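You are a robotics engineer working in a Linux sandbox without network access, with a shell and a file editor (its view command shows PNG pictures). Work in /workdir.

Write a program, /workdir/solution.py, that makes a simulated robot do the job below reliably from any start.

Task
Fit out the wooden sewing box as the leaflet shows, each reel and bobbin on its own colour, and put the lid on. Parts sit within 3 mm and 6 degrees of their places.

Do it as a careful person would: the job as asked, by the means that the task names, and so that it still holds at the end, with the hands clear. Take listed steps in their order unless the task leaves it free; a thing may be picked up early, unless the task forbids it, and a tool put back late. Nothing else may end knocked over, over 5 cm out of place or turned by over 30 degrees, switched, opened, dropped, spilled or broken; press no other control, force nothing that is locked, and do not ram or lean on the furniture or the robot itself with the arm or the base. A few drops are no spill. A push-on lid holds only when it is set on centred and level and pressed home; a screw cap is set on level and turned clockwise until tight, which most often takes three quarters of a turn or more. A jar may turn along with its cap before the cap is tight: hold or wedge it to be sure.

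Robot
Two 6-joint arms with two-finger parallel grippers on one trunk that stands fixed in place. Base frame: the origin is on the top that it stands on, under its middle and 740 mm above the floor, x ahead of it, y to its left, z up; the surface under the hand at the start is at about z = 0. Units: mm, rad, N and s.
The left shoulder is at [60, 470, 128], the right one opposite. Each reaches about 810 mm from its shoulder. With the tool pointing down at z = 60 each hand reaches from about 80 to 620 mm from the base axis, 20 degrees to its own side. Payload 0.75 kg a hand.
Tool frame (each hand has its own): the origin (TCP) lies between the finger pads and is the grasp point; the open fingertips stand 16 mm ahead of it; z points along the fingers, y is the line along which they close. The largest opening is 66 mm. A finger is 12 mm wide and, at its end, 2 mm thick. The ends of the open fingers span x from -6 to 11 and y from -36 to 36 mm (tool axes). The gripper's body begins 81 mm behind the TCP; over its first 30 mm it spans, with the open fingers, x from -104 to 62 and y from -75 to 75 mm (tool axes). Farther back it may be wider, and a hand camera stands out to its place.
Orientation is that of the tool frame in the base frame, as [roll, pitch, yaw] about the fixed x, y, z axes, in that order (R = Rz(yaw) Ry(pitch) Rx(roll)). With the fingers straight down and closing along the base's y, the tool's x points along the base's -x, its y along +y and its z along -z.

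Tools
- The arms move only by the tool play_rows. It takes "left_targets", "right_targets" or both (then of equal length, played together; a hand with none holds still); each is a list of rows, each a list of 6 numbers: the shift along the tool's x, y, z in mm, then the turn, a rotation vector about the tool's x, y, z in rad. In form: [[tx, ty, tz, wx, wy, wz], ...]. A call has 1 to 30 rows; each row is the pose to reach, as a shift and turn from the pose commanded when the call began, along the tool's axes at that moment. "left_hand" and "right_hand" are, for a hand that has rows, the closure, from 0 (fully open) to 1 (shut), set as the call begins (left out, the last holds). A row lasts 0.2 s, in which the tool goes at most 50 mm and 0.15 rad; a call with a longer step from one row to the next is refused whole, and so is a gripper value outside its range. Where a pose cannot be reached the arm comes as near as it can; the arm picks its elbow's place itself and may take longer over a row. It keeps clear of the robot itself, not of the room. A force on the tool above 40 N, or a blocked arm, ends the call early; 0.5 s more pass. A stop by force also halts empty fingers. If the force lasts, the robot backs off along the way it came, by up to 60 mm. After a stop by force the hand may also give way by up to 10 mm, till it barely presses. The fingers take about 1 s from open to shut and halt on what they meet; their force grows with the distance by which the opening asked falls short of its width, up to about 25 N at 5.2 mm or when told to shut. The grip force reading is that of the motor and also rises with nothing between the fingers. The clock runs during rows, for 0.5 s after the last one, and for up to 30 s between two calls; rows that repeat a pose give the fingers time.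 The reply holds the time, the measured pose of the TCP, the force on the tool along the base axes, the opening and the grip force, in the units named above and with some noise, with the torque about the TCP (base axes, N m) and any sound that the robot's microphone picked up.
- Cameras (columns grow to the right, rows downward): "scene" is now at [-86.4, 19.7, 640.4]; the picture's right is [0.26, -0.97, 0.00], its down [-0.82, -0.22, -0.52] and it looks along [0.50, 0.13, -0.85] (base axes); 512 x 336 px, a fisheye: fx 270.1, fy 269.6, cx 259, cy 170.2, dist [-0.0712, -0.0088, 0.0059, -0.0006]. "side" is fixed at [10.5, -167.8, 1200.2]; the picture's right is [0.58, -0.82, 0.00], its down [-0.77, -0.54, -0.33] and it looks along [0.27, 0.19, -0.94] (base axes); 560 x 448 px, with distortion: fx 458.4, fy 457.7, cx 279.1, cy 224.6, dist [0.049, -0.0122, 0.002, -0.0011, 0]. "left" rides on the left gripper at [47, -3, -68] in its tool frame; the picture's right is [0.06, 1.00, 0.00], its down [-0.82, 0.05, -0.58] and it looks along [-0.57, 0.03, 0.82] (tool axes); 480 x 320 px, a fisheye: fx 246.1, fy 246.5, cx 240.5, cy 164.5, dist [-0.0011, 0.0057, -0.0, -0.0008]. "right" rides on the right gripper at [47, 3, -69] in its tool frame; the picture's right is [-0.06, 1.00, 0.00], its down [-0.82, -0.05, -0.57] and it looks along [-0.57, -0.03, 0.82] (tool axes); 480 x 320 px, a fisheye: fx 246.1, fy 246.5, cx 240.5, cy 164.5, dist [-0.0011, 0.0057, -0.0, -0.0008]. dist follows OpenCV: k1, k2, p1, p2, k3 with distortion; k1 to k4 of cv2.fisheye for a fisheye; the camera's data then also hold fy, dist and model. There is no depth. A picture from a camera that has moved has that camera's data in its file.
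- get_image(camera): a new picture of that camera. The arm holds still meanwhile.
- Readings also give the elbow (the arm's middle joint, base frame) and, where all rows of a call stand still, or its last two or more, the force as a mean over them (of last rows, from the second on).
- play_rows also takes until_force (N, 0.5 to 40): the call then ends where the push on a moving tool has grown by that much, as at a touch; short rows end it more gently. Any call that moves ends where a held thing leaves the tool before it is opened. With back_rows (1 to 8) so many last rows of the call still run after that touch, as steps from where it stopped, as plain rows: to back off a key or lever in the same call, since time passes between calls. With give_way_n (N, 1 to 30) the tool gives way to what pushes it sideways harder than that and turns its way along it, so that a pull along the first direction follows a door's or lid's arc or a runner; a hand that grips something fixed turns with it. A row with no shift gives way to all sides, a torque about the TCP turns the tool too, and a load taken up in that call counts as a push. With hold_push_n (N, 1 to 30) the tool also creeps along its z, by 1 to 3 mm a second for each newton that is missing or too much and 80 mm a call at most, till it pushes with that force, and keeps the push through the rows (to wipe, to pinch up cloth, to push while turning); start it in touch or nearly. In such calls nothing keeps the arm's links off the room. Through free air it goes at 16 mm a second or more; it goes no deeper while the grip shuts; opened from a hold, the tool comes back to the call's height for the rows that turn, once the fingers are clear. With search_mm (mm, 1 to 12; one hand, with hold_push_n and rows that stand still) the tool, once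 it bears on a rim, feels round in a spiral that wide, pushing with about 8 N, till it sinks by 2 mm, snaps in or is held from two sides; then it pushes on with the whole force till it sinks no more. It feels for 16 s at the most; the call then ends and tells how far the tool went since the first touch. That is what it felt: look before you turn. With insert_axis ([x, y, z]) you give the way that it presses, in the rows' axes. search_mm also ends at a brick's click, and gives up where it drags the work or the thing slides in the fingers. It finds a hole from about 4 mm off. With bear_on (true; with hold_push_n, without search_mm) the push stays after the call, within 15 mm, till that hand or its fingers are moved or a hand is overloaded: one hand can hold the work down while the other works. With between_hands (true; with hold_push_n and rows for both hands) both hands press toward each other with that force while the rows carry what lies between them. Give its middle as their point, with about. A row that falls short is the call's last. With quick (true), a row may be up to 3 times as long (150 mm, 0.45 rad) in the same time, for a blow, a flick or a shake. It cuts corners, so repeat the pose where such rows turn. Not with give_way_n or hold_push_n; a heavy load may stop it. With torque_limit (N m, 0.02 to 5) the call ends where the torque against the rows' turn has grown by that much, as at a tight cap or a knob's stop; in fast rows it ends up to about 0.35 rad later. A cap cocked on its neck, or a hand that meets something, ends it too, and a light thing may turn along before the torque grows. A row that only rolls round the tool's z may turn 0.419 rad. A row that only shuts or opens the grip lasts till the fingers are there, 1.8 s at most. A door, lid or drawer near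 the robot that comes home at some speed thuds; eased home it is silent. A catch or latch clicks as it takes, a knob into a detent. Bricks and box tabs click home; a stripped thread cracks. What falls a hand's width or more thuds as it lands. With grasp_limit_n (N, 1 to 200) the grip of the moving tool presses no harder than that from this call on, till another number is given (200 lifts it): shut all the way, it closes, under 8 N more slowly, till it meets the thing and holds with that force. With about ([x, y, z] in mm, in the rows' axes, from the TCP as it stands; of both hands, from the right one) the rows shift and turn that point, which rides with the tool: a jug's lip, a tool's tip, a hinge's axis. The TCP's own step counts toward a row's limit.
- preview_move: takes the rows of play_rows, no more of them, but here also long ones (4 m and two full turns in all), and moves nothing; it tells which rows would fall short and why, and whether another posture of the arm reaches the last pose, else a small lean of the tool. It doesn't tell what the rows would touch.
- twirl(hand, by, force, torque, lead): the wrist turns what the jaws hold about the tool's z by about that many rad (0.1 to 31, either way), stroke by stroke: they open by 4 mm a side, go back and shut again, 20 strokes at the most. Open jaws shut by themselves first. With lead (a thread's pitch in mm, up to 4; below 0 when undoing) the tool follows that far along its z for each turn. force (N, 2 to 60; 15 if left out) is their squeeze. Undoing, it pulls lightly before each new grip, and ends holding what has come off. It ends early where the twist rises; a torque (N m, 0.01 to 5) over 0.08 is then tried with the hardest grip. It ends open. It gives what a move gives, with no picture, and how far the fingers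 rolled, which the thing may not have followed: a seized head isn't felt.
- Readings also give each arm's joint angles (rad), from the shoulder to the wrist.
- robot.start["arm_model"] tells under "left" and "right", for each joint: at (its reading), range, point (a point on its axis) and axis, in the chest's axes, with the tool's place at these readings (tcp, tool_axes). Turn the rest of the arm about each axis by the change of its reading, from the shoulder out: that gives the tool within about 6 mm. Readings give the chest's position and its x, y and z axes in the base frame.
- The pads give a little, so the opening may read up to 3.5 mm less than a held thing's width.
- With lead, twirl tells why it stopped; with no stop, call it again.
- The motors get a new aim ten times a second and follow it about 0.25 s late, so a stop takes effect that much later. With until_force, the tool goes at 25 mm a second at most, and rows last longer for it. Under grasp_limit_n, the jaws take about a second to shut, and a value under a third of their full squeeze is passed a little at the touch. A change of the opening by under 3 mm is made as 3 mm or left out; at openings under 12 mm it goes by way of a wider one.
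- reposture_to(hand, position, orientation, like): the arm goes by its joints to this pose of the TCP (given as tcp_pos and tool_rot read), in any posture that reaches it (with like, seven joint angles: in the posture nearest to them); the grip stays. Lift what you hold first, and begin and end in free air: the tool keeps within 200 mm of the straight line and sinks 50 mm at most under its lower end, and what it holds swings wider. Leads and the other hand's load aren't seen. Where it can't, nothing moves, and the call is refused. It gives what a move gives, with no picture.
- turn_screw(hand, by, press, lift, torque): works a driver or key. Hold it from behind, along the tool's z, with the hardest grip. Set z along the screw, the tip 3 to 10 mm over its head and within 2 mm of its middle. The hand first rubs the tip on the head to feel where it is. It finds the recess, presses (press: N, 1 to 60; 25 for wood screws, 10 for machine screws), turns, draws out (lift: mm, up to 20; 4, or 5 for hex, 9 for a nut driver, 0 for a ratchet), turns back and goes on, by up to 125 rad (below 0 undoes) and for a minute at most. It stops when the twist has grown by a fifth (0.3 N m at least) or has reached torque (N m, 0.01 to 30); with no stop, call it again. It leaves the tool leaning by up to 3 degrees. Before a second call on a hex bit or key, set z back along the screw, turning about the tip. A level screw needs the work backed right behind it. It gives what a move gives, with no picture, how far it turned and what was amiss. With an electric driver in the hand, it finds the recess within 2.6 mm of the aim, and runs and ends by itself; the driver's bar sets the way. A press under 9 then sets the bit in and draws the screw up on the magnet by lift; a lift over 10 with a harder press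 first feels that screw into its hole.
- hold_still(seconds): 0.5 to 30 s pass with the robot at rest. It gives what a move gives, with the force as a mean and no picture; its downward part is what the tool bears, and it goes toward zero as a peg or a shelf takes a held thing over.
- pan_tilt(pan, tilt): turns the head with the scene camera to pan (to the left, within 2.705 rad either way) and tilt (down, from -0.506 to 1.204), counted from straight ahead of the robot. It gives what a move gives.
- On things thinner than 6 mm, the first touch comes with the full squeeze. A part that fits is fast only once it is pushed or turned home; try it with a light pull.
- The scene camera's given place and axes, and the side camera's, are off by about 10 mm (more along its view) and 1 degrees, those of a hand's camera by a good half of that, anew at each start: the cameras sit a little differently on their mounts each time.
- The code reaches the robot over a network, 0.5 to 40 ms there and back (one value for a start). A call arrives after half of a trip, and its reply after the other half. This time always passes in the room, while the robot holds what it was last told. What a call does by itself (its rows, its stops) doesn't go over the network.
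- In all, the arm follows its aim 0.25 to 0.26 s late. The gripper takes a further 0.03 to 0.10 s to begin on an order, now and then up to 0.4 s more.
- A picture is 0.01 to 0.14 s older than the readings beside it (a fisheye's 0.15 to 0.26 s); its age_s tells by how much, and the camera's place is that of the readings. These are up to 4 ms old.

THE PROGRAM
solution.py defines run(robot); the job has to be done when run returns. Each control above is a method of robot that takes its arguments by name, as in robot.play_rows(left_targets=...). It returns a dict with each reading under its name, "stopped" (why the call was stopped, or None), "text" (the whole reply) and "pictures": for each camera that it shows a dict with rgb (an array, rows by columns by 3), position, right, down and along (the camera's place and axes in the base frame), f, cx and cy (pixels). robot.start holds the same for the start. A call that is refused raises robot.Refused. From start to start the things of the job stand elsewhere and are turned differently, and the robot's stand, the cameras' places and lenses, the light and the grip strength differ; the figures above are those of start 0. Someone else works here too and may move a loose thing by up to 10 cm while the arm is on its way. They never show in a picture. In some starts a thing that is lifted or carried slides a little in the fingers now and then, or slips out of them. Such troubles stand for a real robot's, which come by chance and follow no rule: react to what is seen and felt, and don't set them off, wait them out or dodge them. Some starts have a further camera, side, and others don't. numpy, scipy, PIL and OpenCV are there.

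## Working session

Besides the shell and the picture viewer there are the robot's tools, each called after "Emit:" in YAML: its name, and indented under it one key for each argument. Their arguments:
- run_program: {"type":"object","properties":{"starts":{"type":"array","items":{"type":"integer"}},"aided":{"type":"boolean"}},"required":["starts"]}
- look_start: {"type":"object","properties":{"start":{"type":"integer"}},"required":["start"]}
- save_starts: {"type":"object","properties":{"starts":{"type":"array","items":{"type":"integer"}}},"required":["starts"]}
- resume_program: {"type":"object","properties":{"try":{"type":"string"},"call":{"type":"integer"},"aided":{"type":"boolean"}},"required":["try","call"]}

Start 0 reads:
time_s: 0.0
left_tcp_pos: [364.5, 473.1, 327.6]
left_tool_rot: [3.141, -0.009, -3.14]
left_force: [-0.9, -0.4, -0.5]
left_moment: [-0.01, -0.02, -0.02]
left_grip_width: 65.9
left_gripper_force: 0.1
left_joint angles: [-0.01, -0.126, 0.0, 1.377, 0.0, 1.899, -0.01]
left_elbow: [81.1, 469.9, 433.1]
right_tcp_pos: [395.8, -469.6, 204.8]
right_tool_rot: [3.14, -0.009, 3.138]
right_force: [-0.1, 0.2, -0.3]
right_moment: [0.01, 0.0, -0.01]
right_grip_width: 65.9
right_gripper_force: 0.0
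right_joint angles: [0.0, -0.068, 0.0, 1.728, 0.002, 1.491, 0.002]
right_elbow: [99.0, -469.8, 431.0]
chest position: [0.0, 0.1, 128.0]
chest axes: [[1.0, 0.0, 0.0], [0.0, 1.0, 0.0], [0.0, 0.0, 1.0]]
head pan, tilt: [0.26, 1.021]
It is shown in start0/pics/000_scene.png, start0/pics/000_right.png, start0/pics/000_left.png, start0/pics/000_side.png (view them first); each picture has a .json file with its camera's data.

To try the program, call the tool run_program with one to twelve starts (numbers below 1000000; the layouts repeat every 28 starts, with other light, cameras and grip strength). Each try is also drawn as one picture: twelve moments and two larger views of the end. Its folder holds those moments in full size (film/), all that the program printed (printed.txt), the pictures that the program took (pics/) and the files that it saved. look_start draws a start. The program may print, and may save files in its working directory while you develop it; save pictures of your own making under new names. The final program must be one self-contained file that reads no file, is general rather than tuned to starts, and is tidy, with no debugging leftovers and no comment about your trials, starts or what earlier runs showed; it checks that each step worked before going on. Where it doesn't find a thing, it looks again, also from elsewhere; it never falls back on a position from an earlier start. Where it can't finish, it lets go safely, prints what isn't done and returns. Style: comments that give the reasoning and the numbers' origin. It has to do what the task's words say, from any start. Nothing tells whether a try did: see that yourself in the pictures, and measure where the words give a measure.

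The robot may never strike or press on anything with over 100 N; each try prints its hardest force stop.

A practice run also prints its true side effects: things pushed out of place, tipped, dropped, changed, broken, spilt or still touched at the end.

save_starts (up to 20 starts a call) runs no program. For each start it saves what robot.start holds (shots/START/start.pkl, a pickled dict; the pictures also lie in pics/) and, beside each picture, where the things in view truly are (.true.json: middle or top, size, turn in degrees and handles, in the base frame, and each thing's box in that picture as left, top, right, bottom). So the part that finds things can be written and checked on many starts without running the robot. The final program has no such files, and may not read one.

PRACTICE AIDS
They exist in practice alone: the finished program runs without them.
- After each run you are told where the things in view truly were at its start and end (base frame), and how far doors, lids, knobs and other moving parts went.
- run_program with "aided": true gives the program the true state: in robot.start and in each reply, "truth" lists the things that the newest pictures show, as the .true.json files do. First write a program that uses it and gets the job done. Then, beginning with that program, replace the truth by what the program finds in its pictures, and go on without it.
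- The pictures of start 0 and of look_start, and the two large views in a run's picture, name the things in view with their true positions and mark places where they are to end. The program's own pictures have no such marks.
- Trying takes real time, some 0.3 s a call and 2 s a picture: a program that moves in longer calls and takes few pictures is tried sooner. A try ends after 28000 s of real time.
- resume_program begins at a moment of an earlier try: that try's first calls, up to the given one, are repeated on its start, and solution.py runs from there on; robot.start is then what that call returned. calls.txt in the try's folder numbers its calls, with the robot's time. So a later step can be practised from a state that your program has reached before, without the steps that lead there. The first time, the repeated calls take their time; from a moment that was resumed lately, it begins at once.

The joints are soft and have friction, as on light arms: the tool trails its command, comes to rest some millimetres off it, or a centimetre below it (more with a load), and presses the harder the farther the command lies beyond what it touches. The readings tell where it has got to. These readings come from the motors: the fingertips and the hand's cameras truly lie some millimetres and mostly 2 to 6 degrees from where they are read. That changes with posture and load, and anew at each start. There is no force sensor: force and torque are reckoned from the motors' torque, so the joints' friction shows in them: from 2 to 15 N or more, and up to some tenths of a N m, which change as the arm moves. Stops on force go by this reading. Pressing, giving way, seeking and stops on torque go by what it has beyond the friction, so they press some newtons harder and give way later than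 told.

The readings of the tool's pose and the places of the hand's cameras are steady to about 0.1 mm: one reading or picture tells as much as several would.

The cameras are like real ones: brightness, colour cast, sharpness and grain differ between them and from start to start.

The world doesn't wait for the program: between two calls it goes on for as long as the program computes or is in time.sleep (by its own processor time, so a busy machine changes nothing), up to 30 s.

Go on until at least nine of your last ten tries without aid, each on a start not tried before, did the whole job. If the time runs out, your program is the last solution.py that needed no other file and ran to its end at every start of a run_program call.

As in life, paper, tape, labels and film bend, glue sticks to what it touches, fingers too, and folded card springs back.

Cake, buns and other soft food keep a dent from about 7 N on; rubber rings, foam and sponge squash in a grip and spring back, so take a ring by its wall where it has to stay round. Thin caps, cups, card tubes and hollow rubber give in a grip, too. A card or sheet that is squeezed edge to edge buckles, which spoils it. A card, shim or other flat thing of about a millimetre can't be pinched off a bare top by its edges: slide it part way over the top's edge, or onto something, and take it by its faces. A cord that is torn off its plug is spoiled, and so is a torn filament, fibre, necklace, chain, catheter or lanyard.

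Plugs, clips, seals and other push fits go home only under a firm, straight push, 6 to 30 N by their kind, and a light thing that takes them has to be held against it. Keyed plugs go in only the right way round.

```bash
cd /workdir; ls -laR . | head -50; cat start0/pics/*.json; nproc; free -g; python3 -V; pip list 2>/dev/null
```

```text
.:
total 16
drwxr-xr-x  4 agent agent 4096 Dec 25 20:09 .
drwxr-xr-x 22 root  root  4096 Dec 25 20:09 ..
drwxr-xr-x  2 agent agent 4096 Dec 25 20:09 pics
drwxr-xr-x  3 agent agent 4096 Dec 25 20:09 start0

./pics:
total 8
drwxr-xr-x 2 agent agent 4096 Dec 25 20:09 .
drwxr-xr-x 4 agent agent 4096 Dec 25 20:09 ..

./start0:
total 12
drwxr-xr-x 3 agent agent 4096 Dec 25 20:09 .
drwxr-xr-x 4 agent agent 4096 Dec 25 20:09 ..
drwxr-xr-x 2 agent agent 4096 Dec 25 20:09 pics

./start0/pics:
total 1084
drwxr-xr-x 2 agent agent   4096 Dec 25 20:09 .
drwxr-xr-x 3 agent agent   4096 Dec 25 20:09 ..
-rw-r--r-- 1 agent agent    269 Jan  1  1970 000_left.json
-rw-r--r-- 1 agent agent 213931 Jan  1  1970 000_left.png
-rw-r--r-- 1 agent agent    272 Jan  1  1970 000_right.json
-rw-r--r-- 1 agent agent 201121 Jan  1  1970 000_right.png
-rw-r--r-- 1 agent agent    271 Jan  1  1970 000_scene.json
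-rw-r--r-- 1 agent agent 234997 Jan  1  1970 000_scene.png
-rw-r--r-- 1 agent agent    271 Jan  1  1970 000_side.json
-rw-r--r-- 1 agent agent 422508 Jan  1  1970 000_side.png
{"position": [318.3, 469.6, 397.0], "right": [-0.0617, 0.9981, -0.0002], "down": [0.821, 0.0509, 0.5687], "along": [0.5675, 0.035, -0.8225], "f": 246.1, "cx": 240.5, "cy": 164.5, "fy": 246.5, "dist": [-0.0011, 0.0057, -0.0, -0.0008], "model": "fisheye", "age_s": 0.165}{"position": [349.0, -466.5, 274.0], "right": [0.0615, 0.9981, 0.0008], "down": [0.8218, -0.0511, 0.5675], "along": [0.5664, -0.0341, -0.8234], "f": 246.1, "cx": 240.5, "cy": 164.5, "fy": 246.5, "dist": [-0.0011, 0.0057, -0.0, -0.0008], "model": "fisheye", "age_s": 0.212}{"position": [-86.4, 19.7, 640.4], "right": [0.2578, -0.9662, 0.0], "down": [-0.8242, -0.2199, -0.5219], "along": [0.5043, 0.1345, -0.853], "f": 270.1, "cx": 259.0, "cy": 170.2, "fy": 269.6, "dist": [-0.0712, -0.0088, 0.0059, -0.0006], "model": "fisheye", "age_s": 0.225}{"position": [10.5, -167.8, 1200.2], "right": [0.5767, -0.817, 0.0], "down": [-0.7707, -0.544, -0.3319], "along": [0.2712, 0.1914, -0.9433], "f": 458.4, "cx": 279.1, "cy": 224.6, "fy": 457.7, "dist": [0.049, -0.0122, 0.002, -0.0011, 0], "model": "radial", "age_s": 0.039}2
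               total        used        free      shared  buff/cache   available
Mem:               3           0           3           0           0           3
Swap:              0           0           0
Python 3.13.15
```

View /workdir/start0/pics/000_scene.png

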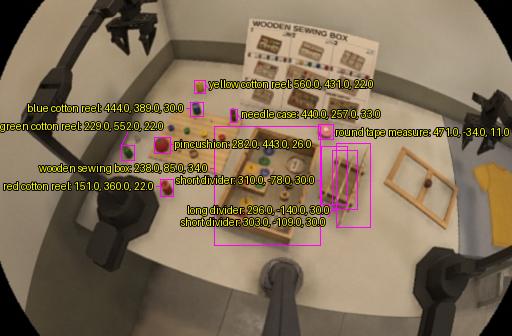

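View /workdir/start0/pics/000_right.png

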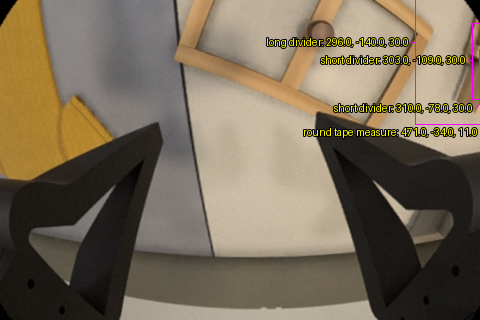

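View /workdir/start0/pics/000_left.png

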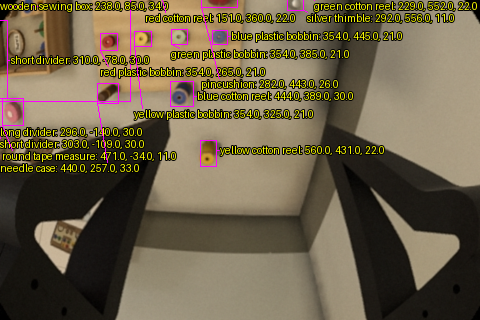

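View /workdir/start0/pics/000_side.png

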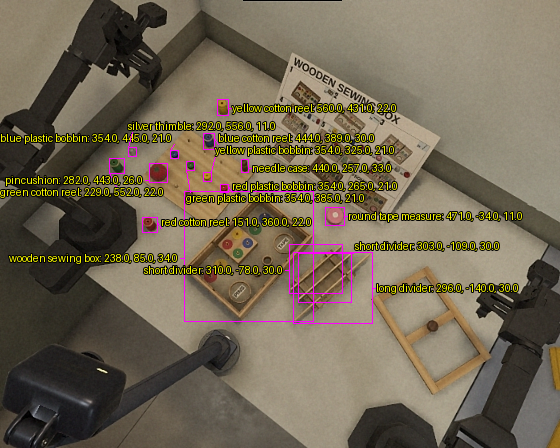

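Emit:
save_starts:
  starts: [0,1,2,3,4,5,6,7,8,9,10,11,12,13,14,15,16,17,18,19]

```text
shots/0: start.pkl, pics/000_scene.true.json, pics/000_right.true.json, pics/000_left.true.json, pics/000_side.true.json
shots/1: start.pkl, pics/000_scene.true.json, pics/000_right.true.json, pics/000_left.true.json, pics/000_side.true.json
shots/2: start.pkl, pics/000_scene.true.json, pics/000_right.true.json, pics/000_left.true.json, pics/000_side.true.json
shots/3: start.pkl, pics/000_scene.true.json, pics/000_right.true.json, pics/000_left.true.json, pics/000_side.true.json
shots/4: start.pkl, pics/000_scene.true.json, pics/000_right.true.json, pics/000_left.true.json, pics/000_side.true.json
shots/5: start.pkl, pics/000_scene.true.json, pics/000_right.true.json, pics/000_left.true.json, pics/000_side.true.json
shots/6: start.pkl, pics/000_scene.true.json, pics/000_right.true.json, pics/000_left.true.json, pics/000_side.true.json
shots/7: start.pkl, pics/000_scene.true.json, pics/000_right.true.json, pics/000_left.true.json, pics/000_side.true.json
shots/8: start.pkl, pics/000_scene.true.json, pics/000_right.true.json, pics/000_left.true.json, pics/000_side.true.json
shots/9: start.pkl, pics/000_scene.true.json, pics/000_right.true.json, pics/000_left.true.json, pics/000_side.true.json
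shots/10: start.pkl, pics/000_scene.true.json, pics/000_right.true.json, pics/000_left.true.json, pics/000_side.true.json
shots/11: start.pkl, pics/000_scene.true.json, pics/000_right.true.json, pics/000_left.true.json, pics/000_side.true.json
shots/12: start.pkl, pics/000_scene.true.json, pics/000_right.true.json, pics/000_left.true.json, pics/000_side.true.json
shots/13: start.pkl, pics/000_scene.true.json, pics/000_right.true.json, pics/000_left.true.json, pics/000_side.true.json
shots/14: start.pkl, pics/000_scene.true.json, pics/000_right.true.json, pics/000_left.true.json, pics/000_side.true.json
shots/15: start.pkl, pics/000_scene.true.json, pics/000_right.true.json, pics/000_left.true.json, pics/000_side.true.json
shots/16: start.pkl, pics/000_scene.true.json, pics/000_right.true.json, pics/000_left.true.json, pics/000_side.true.json
shots/17: start.pkl, pics/000_scene.true.json, pics/000_right.true.json, pics/000_left.true.json, pics/000_side.true.json
shots/18: start.pkl, pics/000_scene.true.json, pics/000_right.true.json, pics/000_left.true.json, pics/000_side.true.json
shots/19: start.pkl, pics/000_scene.true.json, pics/000_right.true.json, pics/000_left.true.json, pics/000_side.true.json
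```

Emit:
look_start:
  start: 1

```text
time_s: 0.0
left_tcp_pos: [382.1, 384.7, 293.9]
left_tool_rot: [3.138, -0.009, 3.141]
left_force: [0.0, 0.1, 0.2]
left_moment: [0.03, 0.0, -0.04]
left_grip_width: 66.0
left_gripper_force: 0.0
left_joint angles: [0.26, -0.058, 0.0, 1.419, -0.002, 1.792, 0.258]
left_elbow: [99.7, 459.1, 431.0]
right_tcp_pos: [290.7, -1.3, 229.1]
right_tool_rot: [-3.14, -0.002, -3.14]
right_force: [0.6, 2.3, 1.2]
right_moment: [-0.01, 0.02, 0.0]
right_grip_width: 66.0
right_gripper_force: 0.1
right_joint angles: [1.114, 0.761, 0.0, 0.382, 0.002, 2.002, 1.11]
right_elbow: [171.1, -246.2, 304.1]
chest position: [-0.0, 0.1, 128.3]
chest axes: [[1.0, 0.0004, 0.0], [-0.0004, 1.0, 0.0], [0.0, 0.0, 1.0]]
head pan, tilt: [-0.187, 1.201]
pictures: runs/002_start1/pics/000_scene.png, runs/002_start1/pics/000_right.png, runs/002_start1/pics/000_left.png, runs/002_start1/pics/000_side.png
```

```bash
cd /workdir; ls -R shots/0 runs; cat shots/0/pics/000_scene.true.json; echo; cat shots/0/pics/000_side.true.json; python3 -c "
import pickle
d=pickle.load(open('shots/0/start.pkl','rb'))
for k,v in d.items():
    if k=='pictures':
        for c,p in v.items(): print(c,{a:(b if a!='rgb' else b.shape) for a,b in p.items()})
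    else: print(k,':',v)
"
```

```text
runs:
002_start1

runs/002_start1:
pics

runs/002_start1/pics:
000_left.json
000_left.png
000_right.json
000_right.png
000_scene.json
000_scene.png
000_side.json
000_side.png

shots/0:
pics
start.pkl

shots/0/pics:
000_left.json
000_left.png
000_left.true.json
000_right.json
000_right.png
000_right.true.json
000_scene.json
000_scene.png
000_scene.true.json
000_side.json
000_side.png
000_side.true.json
{"time_s": 0.0, "things": [{"name": "wooden sewing box", "centre": [238.0, 85.0, 34.0], "size": [280.0, 192.0, 68.0], "yaw": -5.0, "tilt": 0, "foot_top_z": [0.0, 68.0], "box": [214, 126, 320, 245]}, {"name": "long divider", "centre": [296.0, -140.0, 30.0], "size": [268.0, 4.0, 44.0], "yaw": -13.0, "tilt": 0, "foot_top_z": [8.0, 52.0], "box": [336, 143, 370, 227]}, {"name": "short divider", "centre": [303.0, -109.0, 30.0], "size": [180.0, 4.0, 44.0], "yaw": -13.0, "tilt": 0, "foot_top_z": [8.0, 52.0], "box": [332, 150, 357, 209]}, {"name": "short divider", "centre": [310.0, -78.0, 30.0], "size": [180.0, 4.0, 44.0], "yaw": -13.0, "tilt": 0, "foot_top_z": [8.0, 52.0], "box": [321, 146, 347, 204]}, {"name": "red cotton reel", "centre": [151.0, 360.0, 22.0], "size": [28.0, 28.0, 44.0], "yaw": -7.0, "tilt": 0, "foot_top_z": [0.0, 44.0], "box": [160, 179, 173, 196]}, {"name": "red plastic bobbin", "centre": [354.0, 265.0, 21.0], "size": [21.0, 21.0, 12.0], "yaw": -90.0, "tilt": 0, "foot_top_z": [15.0, 27.0]}, {"name": "blue cotton reel", "centre": [444.0, 389.0, 30.0], "size": [28.0, 28.0, 44.0], "yaw": 32.0, "tilt": 0, "foot_top_z": [8.0, 52.0], "box": [190, 102, 203, 116]}, {"name": "blue plastic bobbin", "centre": [354.0, 445.0, 21.0], "size": [21.0, 21.0, 12.0], "yaw": -90.0, "tilt": 0, "foot_top_z": [15.0, 27.0]}, {"name": "green cotton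 reel", "centre": [229.0, 552.0, 22.0], "size": [28.0, 28.0, 44.0], "yaw": -65.0, "tilt": 0, "foot_top_z": [0.0, 44.0], "box": [121, 145, 134, 160]}, {"name": "green plastic bobbin", "centre": [354.0, 385.0, 21.0], "size": [21.0, 21.0, 12.0], "yaw": -90.0, "tilt": 0, "foot_top_z": [15.0, 27.0]}, {"name": "yellow cotton reel", "centre": [560.0, 431.0, 22.0], "size": [28.0, 28.0, 44.0], "yaw": 176.0, "tilt": 0, "foot_top_z": [0.0, 44.0], "box": [194, 80, 205, 93]}, {"name": "yellow plastic bobbin", "centre": [354.0, 325.0, 21.0], "size": [21.0, 21.0, 12.0], "yaw": -90.0, "tilt": 0, "foot_top_z": [15.0, 27.0]}, {"name": "pincushion", "centre": [282.0, 443.0, 26.0], "size": [49.0, 49.0, 35.0], "yaw": -90.0, "tilt": 0, "foot_top_z": [8.0, 43.0], "box": [154, 137, 170, 153]}, {"name": "round tape measure", "centre": [471.0, -34.0, 11.0], "size": [49.0, 49.0, 21.0], "yaw": 32.0, "tilt": 0, "foot_top_z": [0.0, 21.0], "box": [318, 124, 333, 139]}, {"name": "silver thimble", "centre": [292.0, 556.0, 11.0], "size": [20.0, 20.0, 22.0], "yaw": -156.0, "tilt": 0, "foot_top_z": [0.0, 22.0]}, {"name": "needle case", "centre": [440.0, 257.0, 33.0], "size": [18.0, 18.0, 50.0], "yaw": 51.0, "tilt": 0, "foot_top_z": [8.0, 58.0], "box": [230, 109, 237, 122]}]}
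{"time_s": 0.0, "things": [{"name": "wooden sewing box", "centre": [238.0, 85.0, 34.0], "size": [280.0, 192.0, 68.0], "yaw": -5.0, "tilt": 0, "foot_top_z": [0.0, 68.0], "box": [184, 191, 313, 321]}, {"name": "long divider", "centre": [296.0, -140.0, 30.0], "size": [268.0, 4.0, 44.0], "yaw": -13.0, "tilt": 0, "foot_top_z": [8.0, 52.0], "box": [293, 252, 372, 323]}, {"name": "short divider", "centre": [303.0, -109.0, 30.0], "size": [180.0, 4.0, 44.0], "yaw": -13.0, "tilt": 0, "foot_top_z": [8.0, 52.0], "box": [298, 253, 351, 302]}, {"name": "short divider", "centre": [310.0, -78.0, 30.0], "size": [180.0, 4.0, 44.0], "yaw": -13.0, "tilt": 0, "foot_top_z": [8.0, 52.0], "box": [289, 244, 342, 293]}, {"name": "red cotton reel", "centre": [151.0, 360.0, 22.0], "size": [28.0, 28.0, 44.0], "yaw": -7.0, "tilt": 0, "foot_top_z": [0.0, 44.0], "box": [142, 217, 157, 232]}, {"name": "red plastic bobbin", "centre": [354.0, 265.0, 21.0], "size": [21.0, 21.0, 12.0], "yaw": -90.0, "tilt": 0, "foot_top_z": [15.0, 27.0], "box": [220, 184, 228, 192]}, {"name": "blue cotton reel", "centre": [444.0, 389.0, 30.0], "size": [28.0, 28.0, 44.0], "yaw": 32.0, "tilt": 0, "foot_top_z": [8.0, 52.0], "box": [203, 133, 214, 149]}, {"name": "blue plastic bobbin", "centre": [354.0, 445.0, 21.0], "size": [21.0, 21.0, 12.0], "yaw": -90.0, "tilt": 0, "foot_top_z": [15.0, 27.0], "box": [170, 150, 178, 158]}, {"name": "green cotton reel", "centre": [229.0, 552.0, 22.0], "size": [28.0, 28.0, 44.0], "yaw": -65.0, "tilt": 0, "foot_top_z": [0.0, 44.0], "box": [109, 158, 124, 173]}, {"name": "green plastic bobbin", "centre": [354.0, 385.0, 21.0], "size": [21.0, 21.0, 12.0], "yaw": -90.0, "tilt": 0, "foot_top_z": [15.0, 27.0], "box": [186, 161, 194, 170]}, {"name": "yellow cotton reel", "centre": [560.0, 431.0, 22.0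], "size": [28.0, 28.0, 44.0], "yaw": 176.0, "tilt": 0, "foot_top_z": [0.0, 44.0], "box": [217, 99, 228, 115]}, {"name": "yellow plastic bobbin", "centre": [354.0, 325.0, 21.0], "size": [21.0, 21.0, 12.0], "yaw": -90.0, "tilt": 0, "foot_top_z": [15.0, 27.0], "box": [203, 172, 211, 181]}, {"name": "pincushion", "centre": [282.0, 443.0, 26.0], "size": [49.0, 49.0, 35.0], "yaw": -90.0, "tilt": 0, "foot_top_z": [8.0, 43.0], "box": [149, 163, 167, 182]}, {"name": "round tape measure", "centre": [471.0, -34.0, 11.0], "size": [49.0, 49.0, 21.0], "yaw": 32.0, "tilt": 0, "foot_top_z": [0.0, 21.0], "box": [325, 207, 344, 225]}, {"name": "silver thimble", "centre": [292.0, 556.0, 11.0], "size": [20.0, 20.0, 22.0], "yaw": -156.0, "tilt": 0, "foot_top_z": [0.0, 22.0], "box": [128, 147, 136, 156]}, {"name": "needle case", "centre": [440.0, 257.0, 33.0], "size": [18.0, 18.0, 50.0], "yaw": 51.0, "tilt": 0, "foot_top_z": [8.0, 58.0], "box": [241, 159, 248, 172]}]}stopped : None
text : time_s: 0.0
left_tcp_pos: [364.5, 473.1, 327.6]
left_tool_rot: [3.141, -0.009, -3.14]
left_force: [-0.9, -0.4, -0.5]
left_moment: [-0.01, -0.02, -0.02]
left_grip_width: 65.9
left_gripper_force: 0.1
left_joint angles: [-0.01, -0.126, 0.0, 1.377, 0.0, 1.899, -0.01]
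left_elbow: [81.1, 469.9, 433.1]
right_tcp_pos: [395.8, -469.6, 204.8]
right_tool_rot: [3.14, -0.009, 3.138]
right_force: [-0.1, 0.2, -0.3]
right_moment: [0.01, 0.0, -0.01]
right_grip_width: 65.9
right_gripper_force: 0.0
right_joint angles: [0.0, -0.068, 0.0, 1.728, 0.002, 1.491, 0.002]
right_elbow: [99.0, -469.8, 431.0]
chest position: [0.0, 0.1, 128.0]
chest axes: [[1.0, 0.0, 0.0], [0.0, 1.0, 0.0], [0.0, 0.0, 1.0]]
head pan, tilt: [0.26, 1.021]
time_s : 0.0
left_tcp_pos : [364.5, 473.1, 327.6]
left_tool_rot : [3.141, -0.009, -3.14]
left_force : [-0.9, -0.4, -0.5]
left_moment : [-0.01, -0.02, -0.02]
left_grip_width : 65.9
left_gripper_force : 0.1
left_joint angles : [-0.01, -0.126, 0.0, 1.377, 0.0, 1.899, -0.01]
left_elbow : [81.1, 469.9, 433.1]
right_tcp_pos : [395.8, -469.6, 204.8]
right_tool_rot : [3.14, -0.009, 3.138]
right_force : [-0.1, 0.2, -0.3]
right_moment : [0.01, 0.0, -0.01]
right_grip_width : 65.9
right_gripper_force : 0.0
right_joint angles : [0.0, -0.068, 0.0, 1.728, 0.002, 1.491, 0.002]
right_elbow : [99.0, -469.8, 431.0]
chest position : [0.0, 0.1, 128.0]
chest axes : [[1.0, 0.0, 0.0], [0.0, 1.0, 0.0], [0.0, 0.0, 1.0]]
head pan, tilt : [0.26, 1.021]
scene {'position': array([-86.4,  19.7, 640.4]), 'right': array([ 0.2578, -0.9662,  0.    ]), 'down': array([-0.8242, -0.2199, -0.5219]), 'along': array([ 0.5043,  0.1345, -0.853 ]), 'f': 270.1, 'cx': 259.0, 'cy': 170.2, 'fy': 269.6, 'dist': array([-0.0712, -0.0088,  0.0059, -0.0006]), 'model': 'fisheye', 'age_s': 0.225, 'rgb': (336, 512, 3)}
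right {'position': array([ 349. , -466.5,  274. ]), 'right': array([6.150e-02, 9.981e-01, 8.000e-04]), 'down': array([ 0.8218, -0.0511,  0.5675]), 'along': array([ 0.5664, -0.0341, -0.8234]), 'f': 246.1, 'cx': 240.5, 'cy': 164.5, 'fy': 246.5, 'dist': array([-0.0011,  0.0057, -0.    , -0.0008]), 'model': 'fisheye', 'age_s': 0.212, 'rgb': (320, 480, 3)}
left {'position': array([318.3, 469.6, 397. ]), 'right': array([-6.170e-02,  9.981e-01, -2.000e-04]), 'down': array([0.821 , 0.0509, 0.5687]), 'along': array([ 0.5675,  0.035 , -0.8225]), 'f': 246.1, 'cx': 240.5, 'cy': 164.5, 'fy': 246.5, 'dist': array([-0.0011,  0.0057, -0.    , -0.0008]), 'model': 'fisheye', 'age_s': 0.165, 'rgb': (320, 480, 3)}
side {'position': array([  10.5, -167.8, 1200.2]), 'right': array([ 0.5767, -0.817 ,  0.    ]), 'down': array([-0.7707, -0.544 , -0.3319]), 'along': array([ 0.2712,  0.1914, -0.9433]), 'f': 458.4, 'cx': 279.1, 'cy': 224.6, 'fy': 457.7, 'dist': array([ 0.049 , -0.0122,  0.002 , -0.0011,  0.    ]), 'model': 'radial', 'age_s': 0.039, 'rgb': (448, 560, 3)}
arm_model : {'left': {'at': [-0.01065, -0.12584, 0.0, 1.37689, 0.00035, 1.89962, -0.01047], 'range': [[-3.05433, 3.05433], [-1.81514, 1.22173], [0.0, 0.0], [0.03491, 3.10669], [-3.05433, 3.05433], [-1.8326, 2.19911], [-3.05433, 3.05433]], 'point': [[60.0, 470.0, -48.0], [60.0, 470.0, 0.0], [60.0, 470.0, 0.0], [81.4, 470.2, 305.1], [271.3, 472.3, 368.0], [366.2, 473.3, 399.4], [365.3, 473.2, 294.7]], 'axis': [[0.0, 0.0, -1.0], [-0.0107, 0.9999, 0.0], [0.0, 0.0, 0.0], [-0.0107, 0.9999, 0.0], [-0.9492, -0.0101, -0.3144], [-0.0105, 0.9999, -0.0004], [0.009, 0.0005, 1.0]], 'slides': [False, False, False, False, False, False, False], 'tcp': [364.5, 473.2, 199.7], 'tool_axes': [[-1.0, -0.0009, 0.0082], [-0.0009, 1.0, -0.0005], [-0.0082, -0.0005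, -1.0]]}, 'right': {'at': [0.00052, -0.06772, 0.0, 1.7284, 0.0014, 1.49121, 0.00227], 'range': [[-3.05433, 3.05433], [-1.81514, 1.22173], [0.0, 0.0], [0.03491, 3.10669], [-3.05433, 3.05433], [-1.8326, 2.19911], [-3.05433, 3.05433]], 'point': [[60.0, -470.0, -48.0], [60.0, -470.0, 0.0], [60.0, -470.0, 0.0], [99.1, -470.0, 303.4], [298.3, -469.9, 285.4], [397.9, -469.8, 276.5], [396.8, -469.7, 171.7]], 'axis': [[0.0, 0.0, 1.0], [-0.0005, 1.0, 0.0], [0.0, 0.0, 0.0], [-0.0005, 1.0, 0.0], [0.996, 0.0005, -0.0897], [-0.0004, 1.0, 0.0014], [-0.0101, 0.0014, -0.9999]], 'slides': [False, False, False, False, False, False, False], 'tcp': [395.9, -469.6, 76.7], 'tool_axes': [[-1.0, 0.0027, 0.0093], [0.0027, 1.0, 0.0014], [-0.0093, 0.0014, -1.0]]}}
```

Emit:
save_starts:
  starts: [20,21,22,23,24,25,26,27]

```text
shots/20: start.pkl, pics/000_scene.true.json, pics/000_right.true.json, pics/000_left.true.json, pics/000_side.true.json
shots/21: start.pkl, pics/000_scene.true.json, pics/000_right.true.json, pics/000_left.true.json, pics/000_side.true.json
shots/22: start.pkl, pics/000_scene.true.json, pics/000_right.true.json, pics/000_left.true.json, pics/000_side.true.json
shots/23: start.pkl, pics/000_scene.true.json, pics/000_right.true.json, pics/000_left.true.json, pics/000_side.true.json
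shots/24: start.pkl, pics/000_scene.true.json, pics/000_right.true.json, pics/000_left.true.json, pics/000_side.true.json
shots/25: start.pkl, pics/000_scene.true.json, pics/000_right.true.json, pics/000_left.true.json, pics/000_side.true.json
shots/26: start.pkl, pics/000_scene.true.json, pics/000_right.true.json, pics/000_left.true.json, pics/000_side.true.json
shots/27: start.pkl, pics/000_scene.true.json, pics/000_right.true.json, pics/000_left.true.json, pics/000_side.true.json
```

```bash
cd /workdir; mkdir -p tmp; cat > tmp/up.py <<'E'
import sys,cv2
a=sys.argv
im=cv2.imread(a[1]); s=float(a[2])
if len(a)>4:
    x0,y0,x1,y1=map(int,a[4:8]); im=im[y0:y1,x0:x1]
cv2.imwrite(a[3],cv2.resize(im,None,fx=s,fy=s,interpolation=cv2.INTER_CUBIC))
E
python3 tmp/up.py shots/0/pics/000_scene.png 3 tmp/a.png; python3 tmp/up.py shots/0/pics/000_side.png 4 tmp/b.png 90 40 500 410
python3 - <<'E'
import json,pickle,glob
for s in range(28):
    d=pickle.load(open(f'shots/{s}/start.pkl','rb'))
    th={}
    for f in glob.glob(f'shots/{s}/pics/*.true.json'):
        for t in json.load(open(f))['things']:
            th[(t['name'],tuple(t['centre']))]=t
    print(s,list(d['pictures']),d['left_tcp_pos'],d['right_tcp_pos'],d['head pan, tilt'])
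    if s<6:
      for t in sorted(th.values(),key=lambda t:t['name']): print('    ',t['name'],t['centre'],t['size'],t['yaw'],t['foot_top_z'], {k:v for k,v in t.items() if k not in('name','centre','size','yaw','foot_top_z','box','tilt')})
E
```

```text
0 ['scene', 'right', 'left', 'side'] [364.5, 473.1, 327.6] [395.8, -469.6, 204.8] [0.26, 1.021]
     blue cotton reel [444.0, 389.0, 30.0] [28.0, 28.0, 44.0] 32.0 [8.0, 52.0] {}
     blue plastic bobbin [354.0, 445.0, 21.0] [21.0, 21.0, 12.0] -90.0 [15.0, 27.0] {}
     green cotton reel [229.0, 552.0, 22.0] [28.0, 28.0, 44.0] -65.0 [0.0, 44.0] {}
     green plastic bobbin [354.0, 385.0, 21.0] [21.0, 21.0, 12.0] -90.0 [15.0, 27.0] {}
     long divider [296.0, -140.0, 30.0] [268.0, 4.0, 44.0] -13.0 [8.0, 52.0] {}
     needle case [440.0, 257.0, 33.0] [18.0, 18.0, 50.0] 51.0 [8.0, 58.0] {}
     pincushion [282.0, 443.0, 26.0] [49.0, 49.0, 35.0] -90.0 [8.0, 43.0] {}
     red cotton reel [151.0, 360.0, 22.0] [28.0, 28.0, 44.0] -7.0 [0.0, 44.0] {}
     red plastic bobbin [354.0, 265.0, 21.0] [21.0, 21.0, 12.0] -90.0 [15.0, 27.0] {}
     round tape measure [471.0, -34.0, 11.0] [49.0, 49.0, 21.0] 32.0 [0.0, 21.0] {}
     short divider [303.0, -109.0, 30.0] [180.0, 4.0, 44.0] -13.0 [8.0, 52.0] {}
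     short divider [310.0, -78.0, 30.0] [180.0, 4.0, 44.0] -13.0 [8.0, 52.0] {}
     silver thimble [292.0, 556.0, 11.0] [20.0, 20.0, 22.0] -156.0 [0.0, 22.0] {}
     wooden sewing box [238.0, 85.0, 34.0] [280.0, 192.0, 68.0] -5.0 [0.0, 68.0] {}
     yellow cotton reel [560.0, 431.0, 22.0] [28.0, 28.0, 44.0] 176.0 [0.0, 44.0] {}
     yellow plastic bobbin [354.0, 325.0, 21.0] [21.0, 21.0, 12.0] -90.0 [15.0, 27.0] {}
1 ['scene', 'right', 'left', 'side'] [382.1, 384.7, 293.9] [290.7, -1.3, 229.1] [-0.187, 1.201]
     blue cotton reel [476.0, 44.0, 22.0] [28.0, 28.0, 44.0] -44.0 [0.0, 44.0] {}
     blue plastic bobbin [354.0, 445.0, 21.0] [21.0, 21.0, 12.0] -90.0 [15.0, 27.0] {}
     green cotton reel [218.0, 501.0, 22.0] [28.0, 28.0, 44.0] -79.0 [0.0, 44.0] {}
     green plastic bobbin [354.0, 385.0, 21.0] [21.0, 21.0, 12.0] -90.0 [15.0, 27.0] {}
     long divider [348.0, -200.0, 30.0] [268.0, 4.0, 44.0] -16.0 [8.0, 52.0] {}
     needle case [192.0, 212.0, 25.0] [18.0, 18.0, 50.0] -151.0 [0.0, 50.0] {}
     pincushion [222.0, 400.0, 22.0] [49.0, 49.0, 35.0] 59.0 [-4.0, 47.0] {}
     red cotton reel [514.0, 368.0, 22.0] [28.0, 28.0, 44.0] 116.0 [0.0, 44.0] {}
     red plastic bobbin [354.0, 265.0, 21.0] [21.0, 21.0, 12.0] -90.0 [15.0, 27.0] {}
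     round tape measure [107.0, 178.0, 11.0] [49.0, 49.0, 21.0] 139.0 [0.0, 21.0] {}
     short divider [357.0, -169.0, 30.0] [180.0, 4.0, 44.0] -16.0 [8.0, 52.0] {}
     short divider [366.0, -138.0, 30.0] [180.0, 4.0, 44.0] -16.0 [8.0, 52.0] {}
     silver thimble [392.0, 332.0, 19.0] [20.0, 20.0, 22.0] 41.0 [8.0, 30.0] {}
     wooden sewing box [326.0, 56.0, 34.0] [280.0, 192.0, 68.0] -92.0 [0.0, 68.0] {}
     yellow cotton reel [555.0, 301.0, 22.0] [28.0, 28.0, 44.0] 9.0 [0.0, 44.0] {}
     yellow plastic bobbin [354.0, 325.0, 21.0] [21.0, 21.0, 12.0] -90.0 [15.0, 27.0] {}
2 ['scene', 'right', 'left', 'side'] [368.6, 432.7, 315.8] [395.7, -469.5, 204.4] [-0.258, 1.021]
     blue cotton reel [145.0, 268.0, 22.0] [28.0, 28.0, 44.0] 52.0 [0.0, 44.0] {}
     blue plastic bobbin [354.0, 445.0, 21.0] [21.0, 21.0, 12.0] -90.0 [15.0, 27.0] {}
     green cotton reel [219.0, 284.0, 22.0] [28.0, 28.0, 44.0] 38.0 [0.0, 44.0] {}
     green plastic bobbin [354.0, 385.0, 21.0] [21.0, 21.0, 12.0] -90.0 [15.0, 27.0] {}
     long divider [395.0, -231.0, 30.0] [268.0, 4.0, 44.0] -4.0 [8.0, 52.0] {}
     needle case [515.0, 422.0, 25.0] [18.0, 18.0, 50.0] 73.0 [0.0, 50.0] {}
     pincushion [251.0, 488.0, 23.0] [49.0, 49.0, 35.0] 34.0 [-7.0, 54.0] {}
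     red cotton reel [465.0, 266.0, 22.0] [28.0, 28.0, 44.0] 176.0 [0.0, 44.0] {}
     red plastic bobbin [354.0, 265.0, 21.0] [21.0, 21.0, 12.0] -90.0 [15.0, 27.0] {}
     round tape measure [401.0, 568.0, 11.0] [49.0, 49.0, 21.0] -125.0 [0.0, 21.0] {}
     short divider [397.0, -199.0, 30.0] [180.0, 4.0, 44.0] -4.0 [8.0, 52.0] {}
     short divider [399.0, -167.0, 30.0] [180.0, 4.0, 44.0] -4.0 [8.0, 52.0] {}
     silver thimble [293.0, 573.0, 11.0] [20.0, 20.0, 22.0] -83.0 [0.0, 22.0] {}
     wooden sewing box [269.0, 54.0, 34.0] [280.0, 192.0, 68.0] -147.0 [0.0, 68.0] {}
     yellow cotton reel [508.0, 371.0, 22.0] [28.0, 28.0, 44.0] 18.0 [0.0, 44.0] {}
     yellow plastic bobbin [354.0, 325.0, 21.0] [21.0, 21.0, 12.0] -90.0 [15.0, 27.0] {}
3 ['scene', 'right', 'left', 'side'] [295.1, 334.2, 270.8] [395.6, -469.8, 204.8] [0.194, 1.201]
     blue cotton reel [109.0, 115.0, 22.0] [28.0, 28.0, 44.0] -70.0 [0.0, 44.0] {}
     blue plastic bobbin [354.0, 395.0, 21.0] [21.0, 21.0, 12.0] -90.0 [15.0, 27.0] {}
     green cotton reel [604.0, 291.0, 22.0] [28.0, 28.0, 44.0] 30.0 [0.0, 44.0] {}
     green plastic bobbin [354.0, 335.0, 21.0] [21.0, 21.0, 12.0] -90.0 [15.0, 27.0] {}
     long divider [327.0, -264.0, 30.0] [268.0, 4.0, 44.0] -8.0 [8.0, 52.0] {}
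     needle case [181.0, 374.0, 25.0] [18.0, 18.0, 50.0] -39.0 [0.0, 50.0] {}
     pincushion [57.0, 198.0, 18.0] [49.0, 49.0, 35.0] -68.0 [0.0, 35.0] {}
     red cotton reel [209.0, 469.0, 22.0] [28.0, 28.0, 44.0] 5.0 [0.0, 44.0] {}
     red plastic bobbin [354.0, 215.0, 21.0] [21.0, 21.0, 12.0] -90.0 [15.0, 27.0] {}
     round tape measure [272.0, 184.0, 19.0] [49.0, 49.0, 21.0] 103.0 [8.0, 29.0] {}
     short divider [332.0, -233.0, 30.0] [180.0, 4.0, 44.0] -8.0 [8.0, 52.0] {}
     short divider [336.0, -201.0, 30.0] [180.0, 4.0, 44.0] -8.0 [8.0, 52.0] {}
     silver thimble [382.0, 153.0, 9.0] [20.0, 20.0, 22.0] -29.0 [-4.0, 21.0] {}
     wooden sewing box [286.0, -12.0, 34.0] [280.0, 192.0, 68.0] -87.0 [0.0, 68.0] {}
     yellow cotton reel [490.0, 356.0, 22.0] [28.0, 28.0, 44.0] -84.0 [0.0, 44.0] {}
     yellow plastic bobbin [354.0, 275.0, 21.0] [21.0, 21.0, 12.0] -90.0 [15.0, 27.0] {}
4 ['scene', 'right', 'left', 'side'] [288.1, 345.0, 285.6] [396.2, -469.6, 204.6] [-0.119, 1.201]
     blue cotton reel [371.0, 232.0, 30.0] [28.0, 28.0, 44.0] 73.0 [8.0, 52.0] {}
     blue plastic bobbin [304.0, 445.0, 21.0] [21.0, 21.0, 12.0] -90.0 [15.0, 27.0] {}
     green cotton reel [195.0, 427.0, 30.0] [28.0, 28.0, 44.0] 60.0 [8.0, 52.0] {}
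     green plastic bobbin [304.0, 385.0, 21.0] [21.0, 21.0, 12.0] -90.0 [15.0, 27.0] {}
     long divider [274.0, -207.0, 30.0] [268.0, 4.0, 44.0] -5.0 [8.0, 52.0] {}
     needle case [250.0, 296.0, 33.0] [18.0, 18.0, 50.0] -147.0 [8.0, 58.0] {}
     pincushion [500.0, 316.0, 18.0] [49.0, 49.0, 35.0] 139.0 [0.0, 35.0] {}
     red cotton reel [115.0, 329.0, 22.0] [28.0, 28.0, 44.0] -142.0 [0.0, 44.0] {}
     red plastic bobbin [304.0, 265.0, 21.0] [21.0, 21.0, 12.0] -90.0 [15.0, 27.0] {}
     round tape measure [507.0, 483.0, 11.0] [49.0, 49.0, 21.0] -140.0 [0.0, 21.0] {}
     short divider [277.0, -175.0, 30.0] [180.0, 4.0, 44.0] -5.0 [8.0, 52.0] {}
     short divider [279.0, -143.0, 30.0] [180.0, 4.0, 44.0] -5.0 [8.0, 52.0] {}
     silver thimble [483.0, 410.0, 11.0] [20.0, 20.0, 22.0] -72.0 [0.0, 22.0] {}
     wooden sewing box [278.0, 44.0, 34.0] [280.0, 192.0, 68.0] -95.0 [0.0, 68.0] {}
     yellow cotton reel [291.0, 579.0, 22.0] [28.0, 28.0, 44.0] 10.0 [0.0, 44.0] {}
     yellow plastic bobbin [304.0, 325.0, 21.0] [21.0, 21.0, 12.0] -90.0 [15.0, 27.0] {}
5 ['scene', 'right', 'left', 'side'] [257.8, 376.5, 327.4] [290.3, 0.9, 226.0] [-0.084, 0.791]
     blue cotton reel [166.0, 380.0, 14.0] [28.0, 28.0, 44.0] -85.0 [-6.0, 34.0] {}
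     blue plastic bobbin [304.0, 395.0, 21.0] [21.0, 21.0, 12.0] -90.0 [15.0, 27.0] {}
     green cotton reel [68.0, 127.0, 22.0] [28.0, 28.0, 44.0] -22.0 [0.0, 44.0] {}
     green plastic bobbin [304.0, 335.0, 21.0] [21.0, 21.0, 12.0] -90.0 [15.0, 27.0] {}
     long divider [358.0, -277.0, 30.0] [268.0, 4.0, 44.0] -4.0 [8.0, 52.0] {}
     needle case [216.0, 330.0, 33.0] [18.0, 18.0, 50.0] -32.0 [8.0, 58.0] {}
     pincushion [524.0, 360.0, 18.0] [49.0, 49.0, 35.0] 108.0 [0.0, 35.0] {}
     red cotton reel [257.0, 378.0, 30.0] [28.0, 28.0, 44.0] 80.0 [8.0, 52.0] {}
     red plastic bobbin [304.0, 215.0, 21.0] [21.0, 21.0, 12.0] -90.0 [15.0, 27.0] {}
     round tape measure [357.0, 462.0, 11.0] [49.0, 49.0, 21.0] 52.0 [0.0, 21.0] {}
     short divider [360.0, -245.0, 30.0] [180.0, 4.0, 44.0] -4.0 [8.0, 52.0] {}
     short divider [362.0, -213.0, 30.0] [180.0, 4.0, 44.0] -4.0 [8.0, 52.0] {}
     silver thimble [448.0, 294.0, 11.0] [20.0, 20.0, 22.0] -7.0 [0.0, 22.0] {}
     wooden sewing box [272.0, 1.0, 34.0] [280.0, 192.0, 68.0] -92.0 [0.0, 68.0] {}
     yellow cotton reel [420.0, 100.0, 22.0] [28.0, 28.0, 44.0] -133.0 [0.0, 44.0] {}
     yellow plastic bobbin [304.0, 275.0, 21.0] [21.0, 21.0, 12.0] -90.0 [15.0, 27.0] {}
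6 ['scene', 'right', 'left', 'side'] [306.2, 382.7, 338.2] [396.2, -470.5, 204.5] [-0.119, 0.749]
7 ['scene', 'right', 'left', 'side'] [300.5, 462.0, 337.7] [396.2, -470.0, 205.1] [-0.195, 0.944]
8 ['scene', 'right', 'left', 'side'] [281.0, 343.0, 306.6] [396.0, -469.4, 204.7] [-0.311, 1.014]
9 ['scene', 'right', 'left', 'side'] [298.6, 439.4, 266.1] [396.1, -469.7, 204.5] [0.016, 1.164]
10 ['scene', 'right', 'left', 'side'] [413.7, 415.9, 252.9] [290.5, -2.5, 227.8] [0.019, 0.84]
11 ['scene', 'right', 'left', 'side'] [283.3, 423.2, 313.5] [395.7, -469.7, 204.8] [-0.122, 0.679]
12 ['scene', 'right', 'left', 'side'] [339.6, 360.0, 298.6] [396.2, -470.4, 204.9] [-0.305, 1.002]
13 ['scene', 'right', 'left', 'side'] [245.9, 339.3, 354.5] [395.7, -469.5, 204.4] [-0.147, 0.813]
14 ['scene', 'right', 'left', 'side'] [298.5, 344.1, 359.3] [395.6, -469.7, 204.7] [-0.152, 0.665]
15 ['scene', 'right', 'left', 'side'] [321.2, 432.9, 274.6] [395.8, -469.7, 204.4] [0.024, 1.201]
16 ['scene', 'right', 'left', 'side'] [288.1, 303.7, 353.6] [395.9, -470.1, 204.6] [-0.079, 0.747]
17 ['scene', 'right', 'left', 'side'] [294.2, 373.9, 340.1] [290.2, 0.6, 227.5] [0.096, 1.112]
18 ['scene', 'right', 'left', 'side'] [395.8, 390.5, 270.1] [290.0, -9.0, 226.4] [-0.223, 1.201]
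19 ['scene', 'right', 'left', 'side'] [291.9, 412.3, 351.0] [396.0, -469.6, 205.1] [-0.066, 1.201]
20 ['scene', 'right', 'left', 'side'] [278.6, 401.7, 342.3] [395.8, -469.8, 204.6] [-0.199, 1.087]
21 ['scene', 'right', 'left', 'side'] [298.1, 342.1, 257.7] [395.7, -470.3, 204.6] [-0.264, 1.162]
22 ['scene', 'right', 'left', 'side'] [310.2, 329.3, 230.1] [395.7, -470.0, 205.0] [-0.243, 1.201]
23 ['scene', 'right', 'left', 'side'] [291.9, 371.7, 300.9] [396.0, -469.9, 204.9] [-0.07, 0.955]
24 ['scene', 'right', 'left', 'side'] [287.9, 436.9, 259.4] [395.9, -470.1, 205.1] [-0.206, 0.789]
25 ['scene', 'right', 'left', 'side'] [292.7, 299.3, 350.2] [395.6, -470.0, 204.6] [0.164, 0.794]
26 ['scene', 'right', 'left', 'side'] [369.0, 409.5, 281.4] [395.6, -470.7, 204.6] [-0.091, 0.873]
27 ['scene', 'right', 'left', 'side'] [315.3, 444.2, 280.4] [395.9, -470.0, 204.9] [-0.155, 0.73]
```

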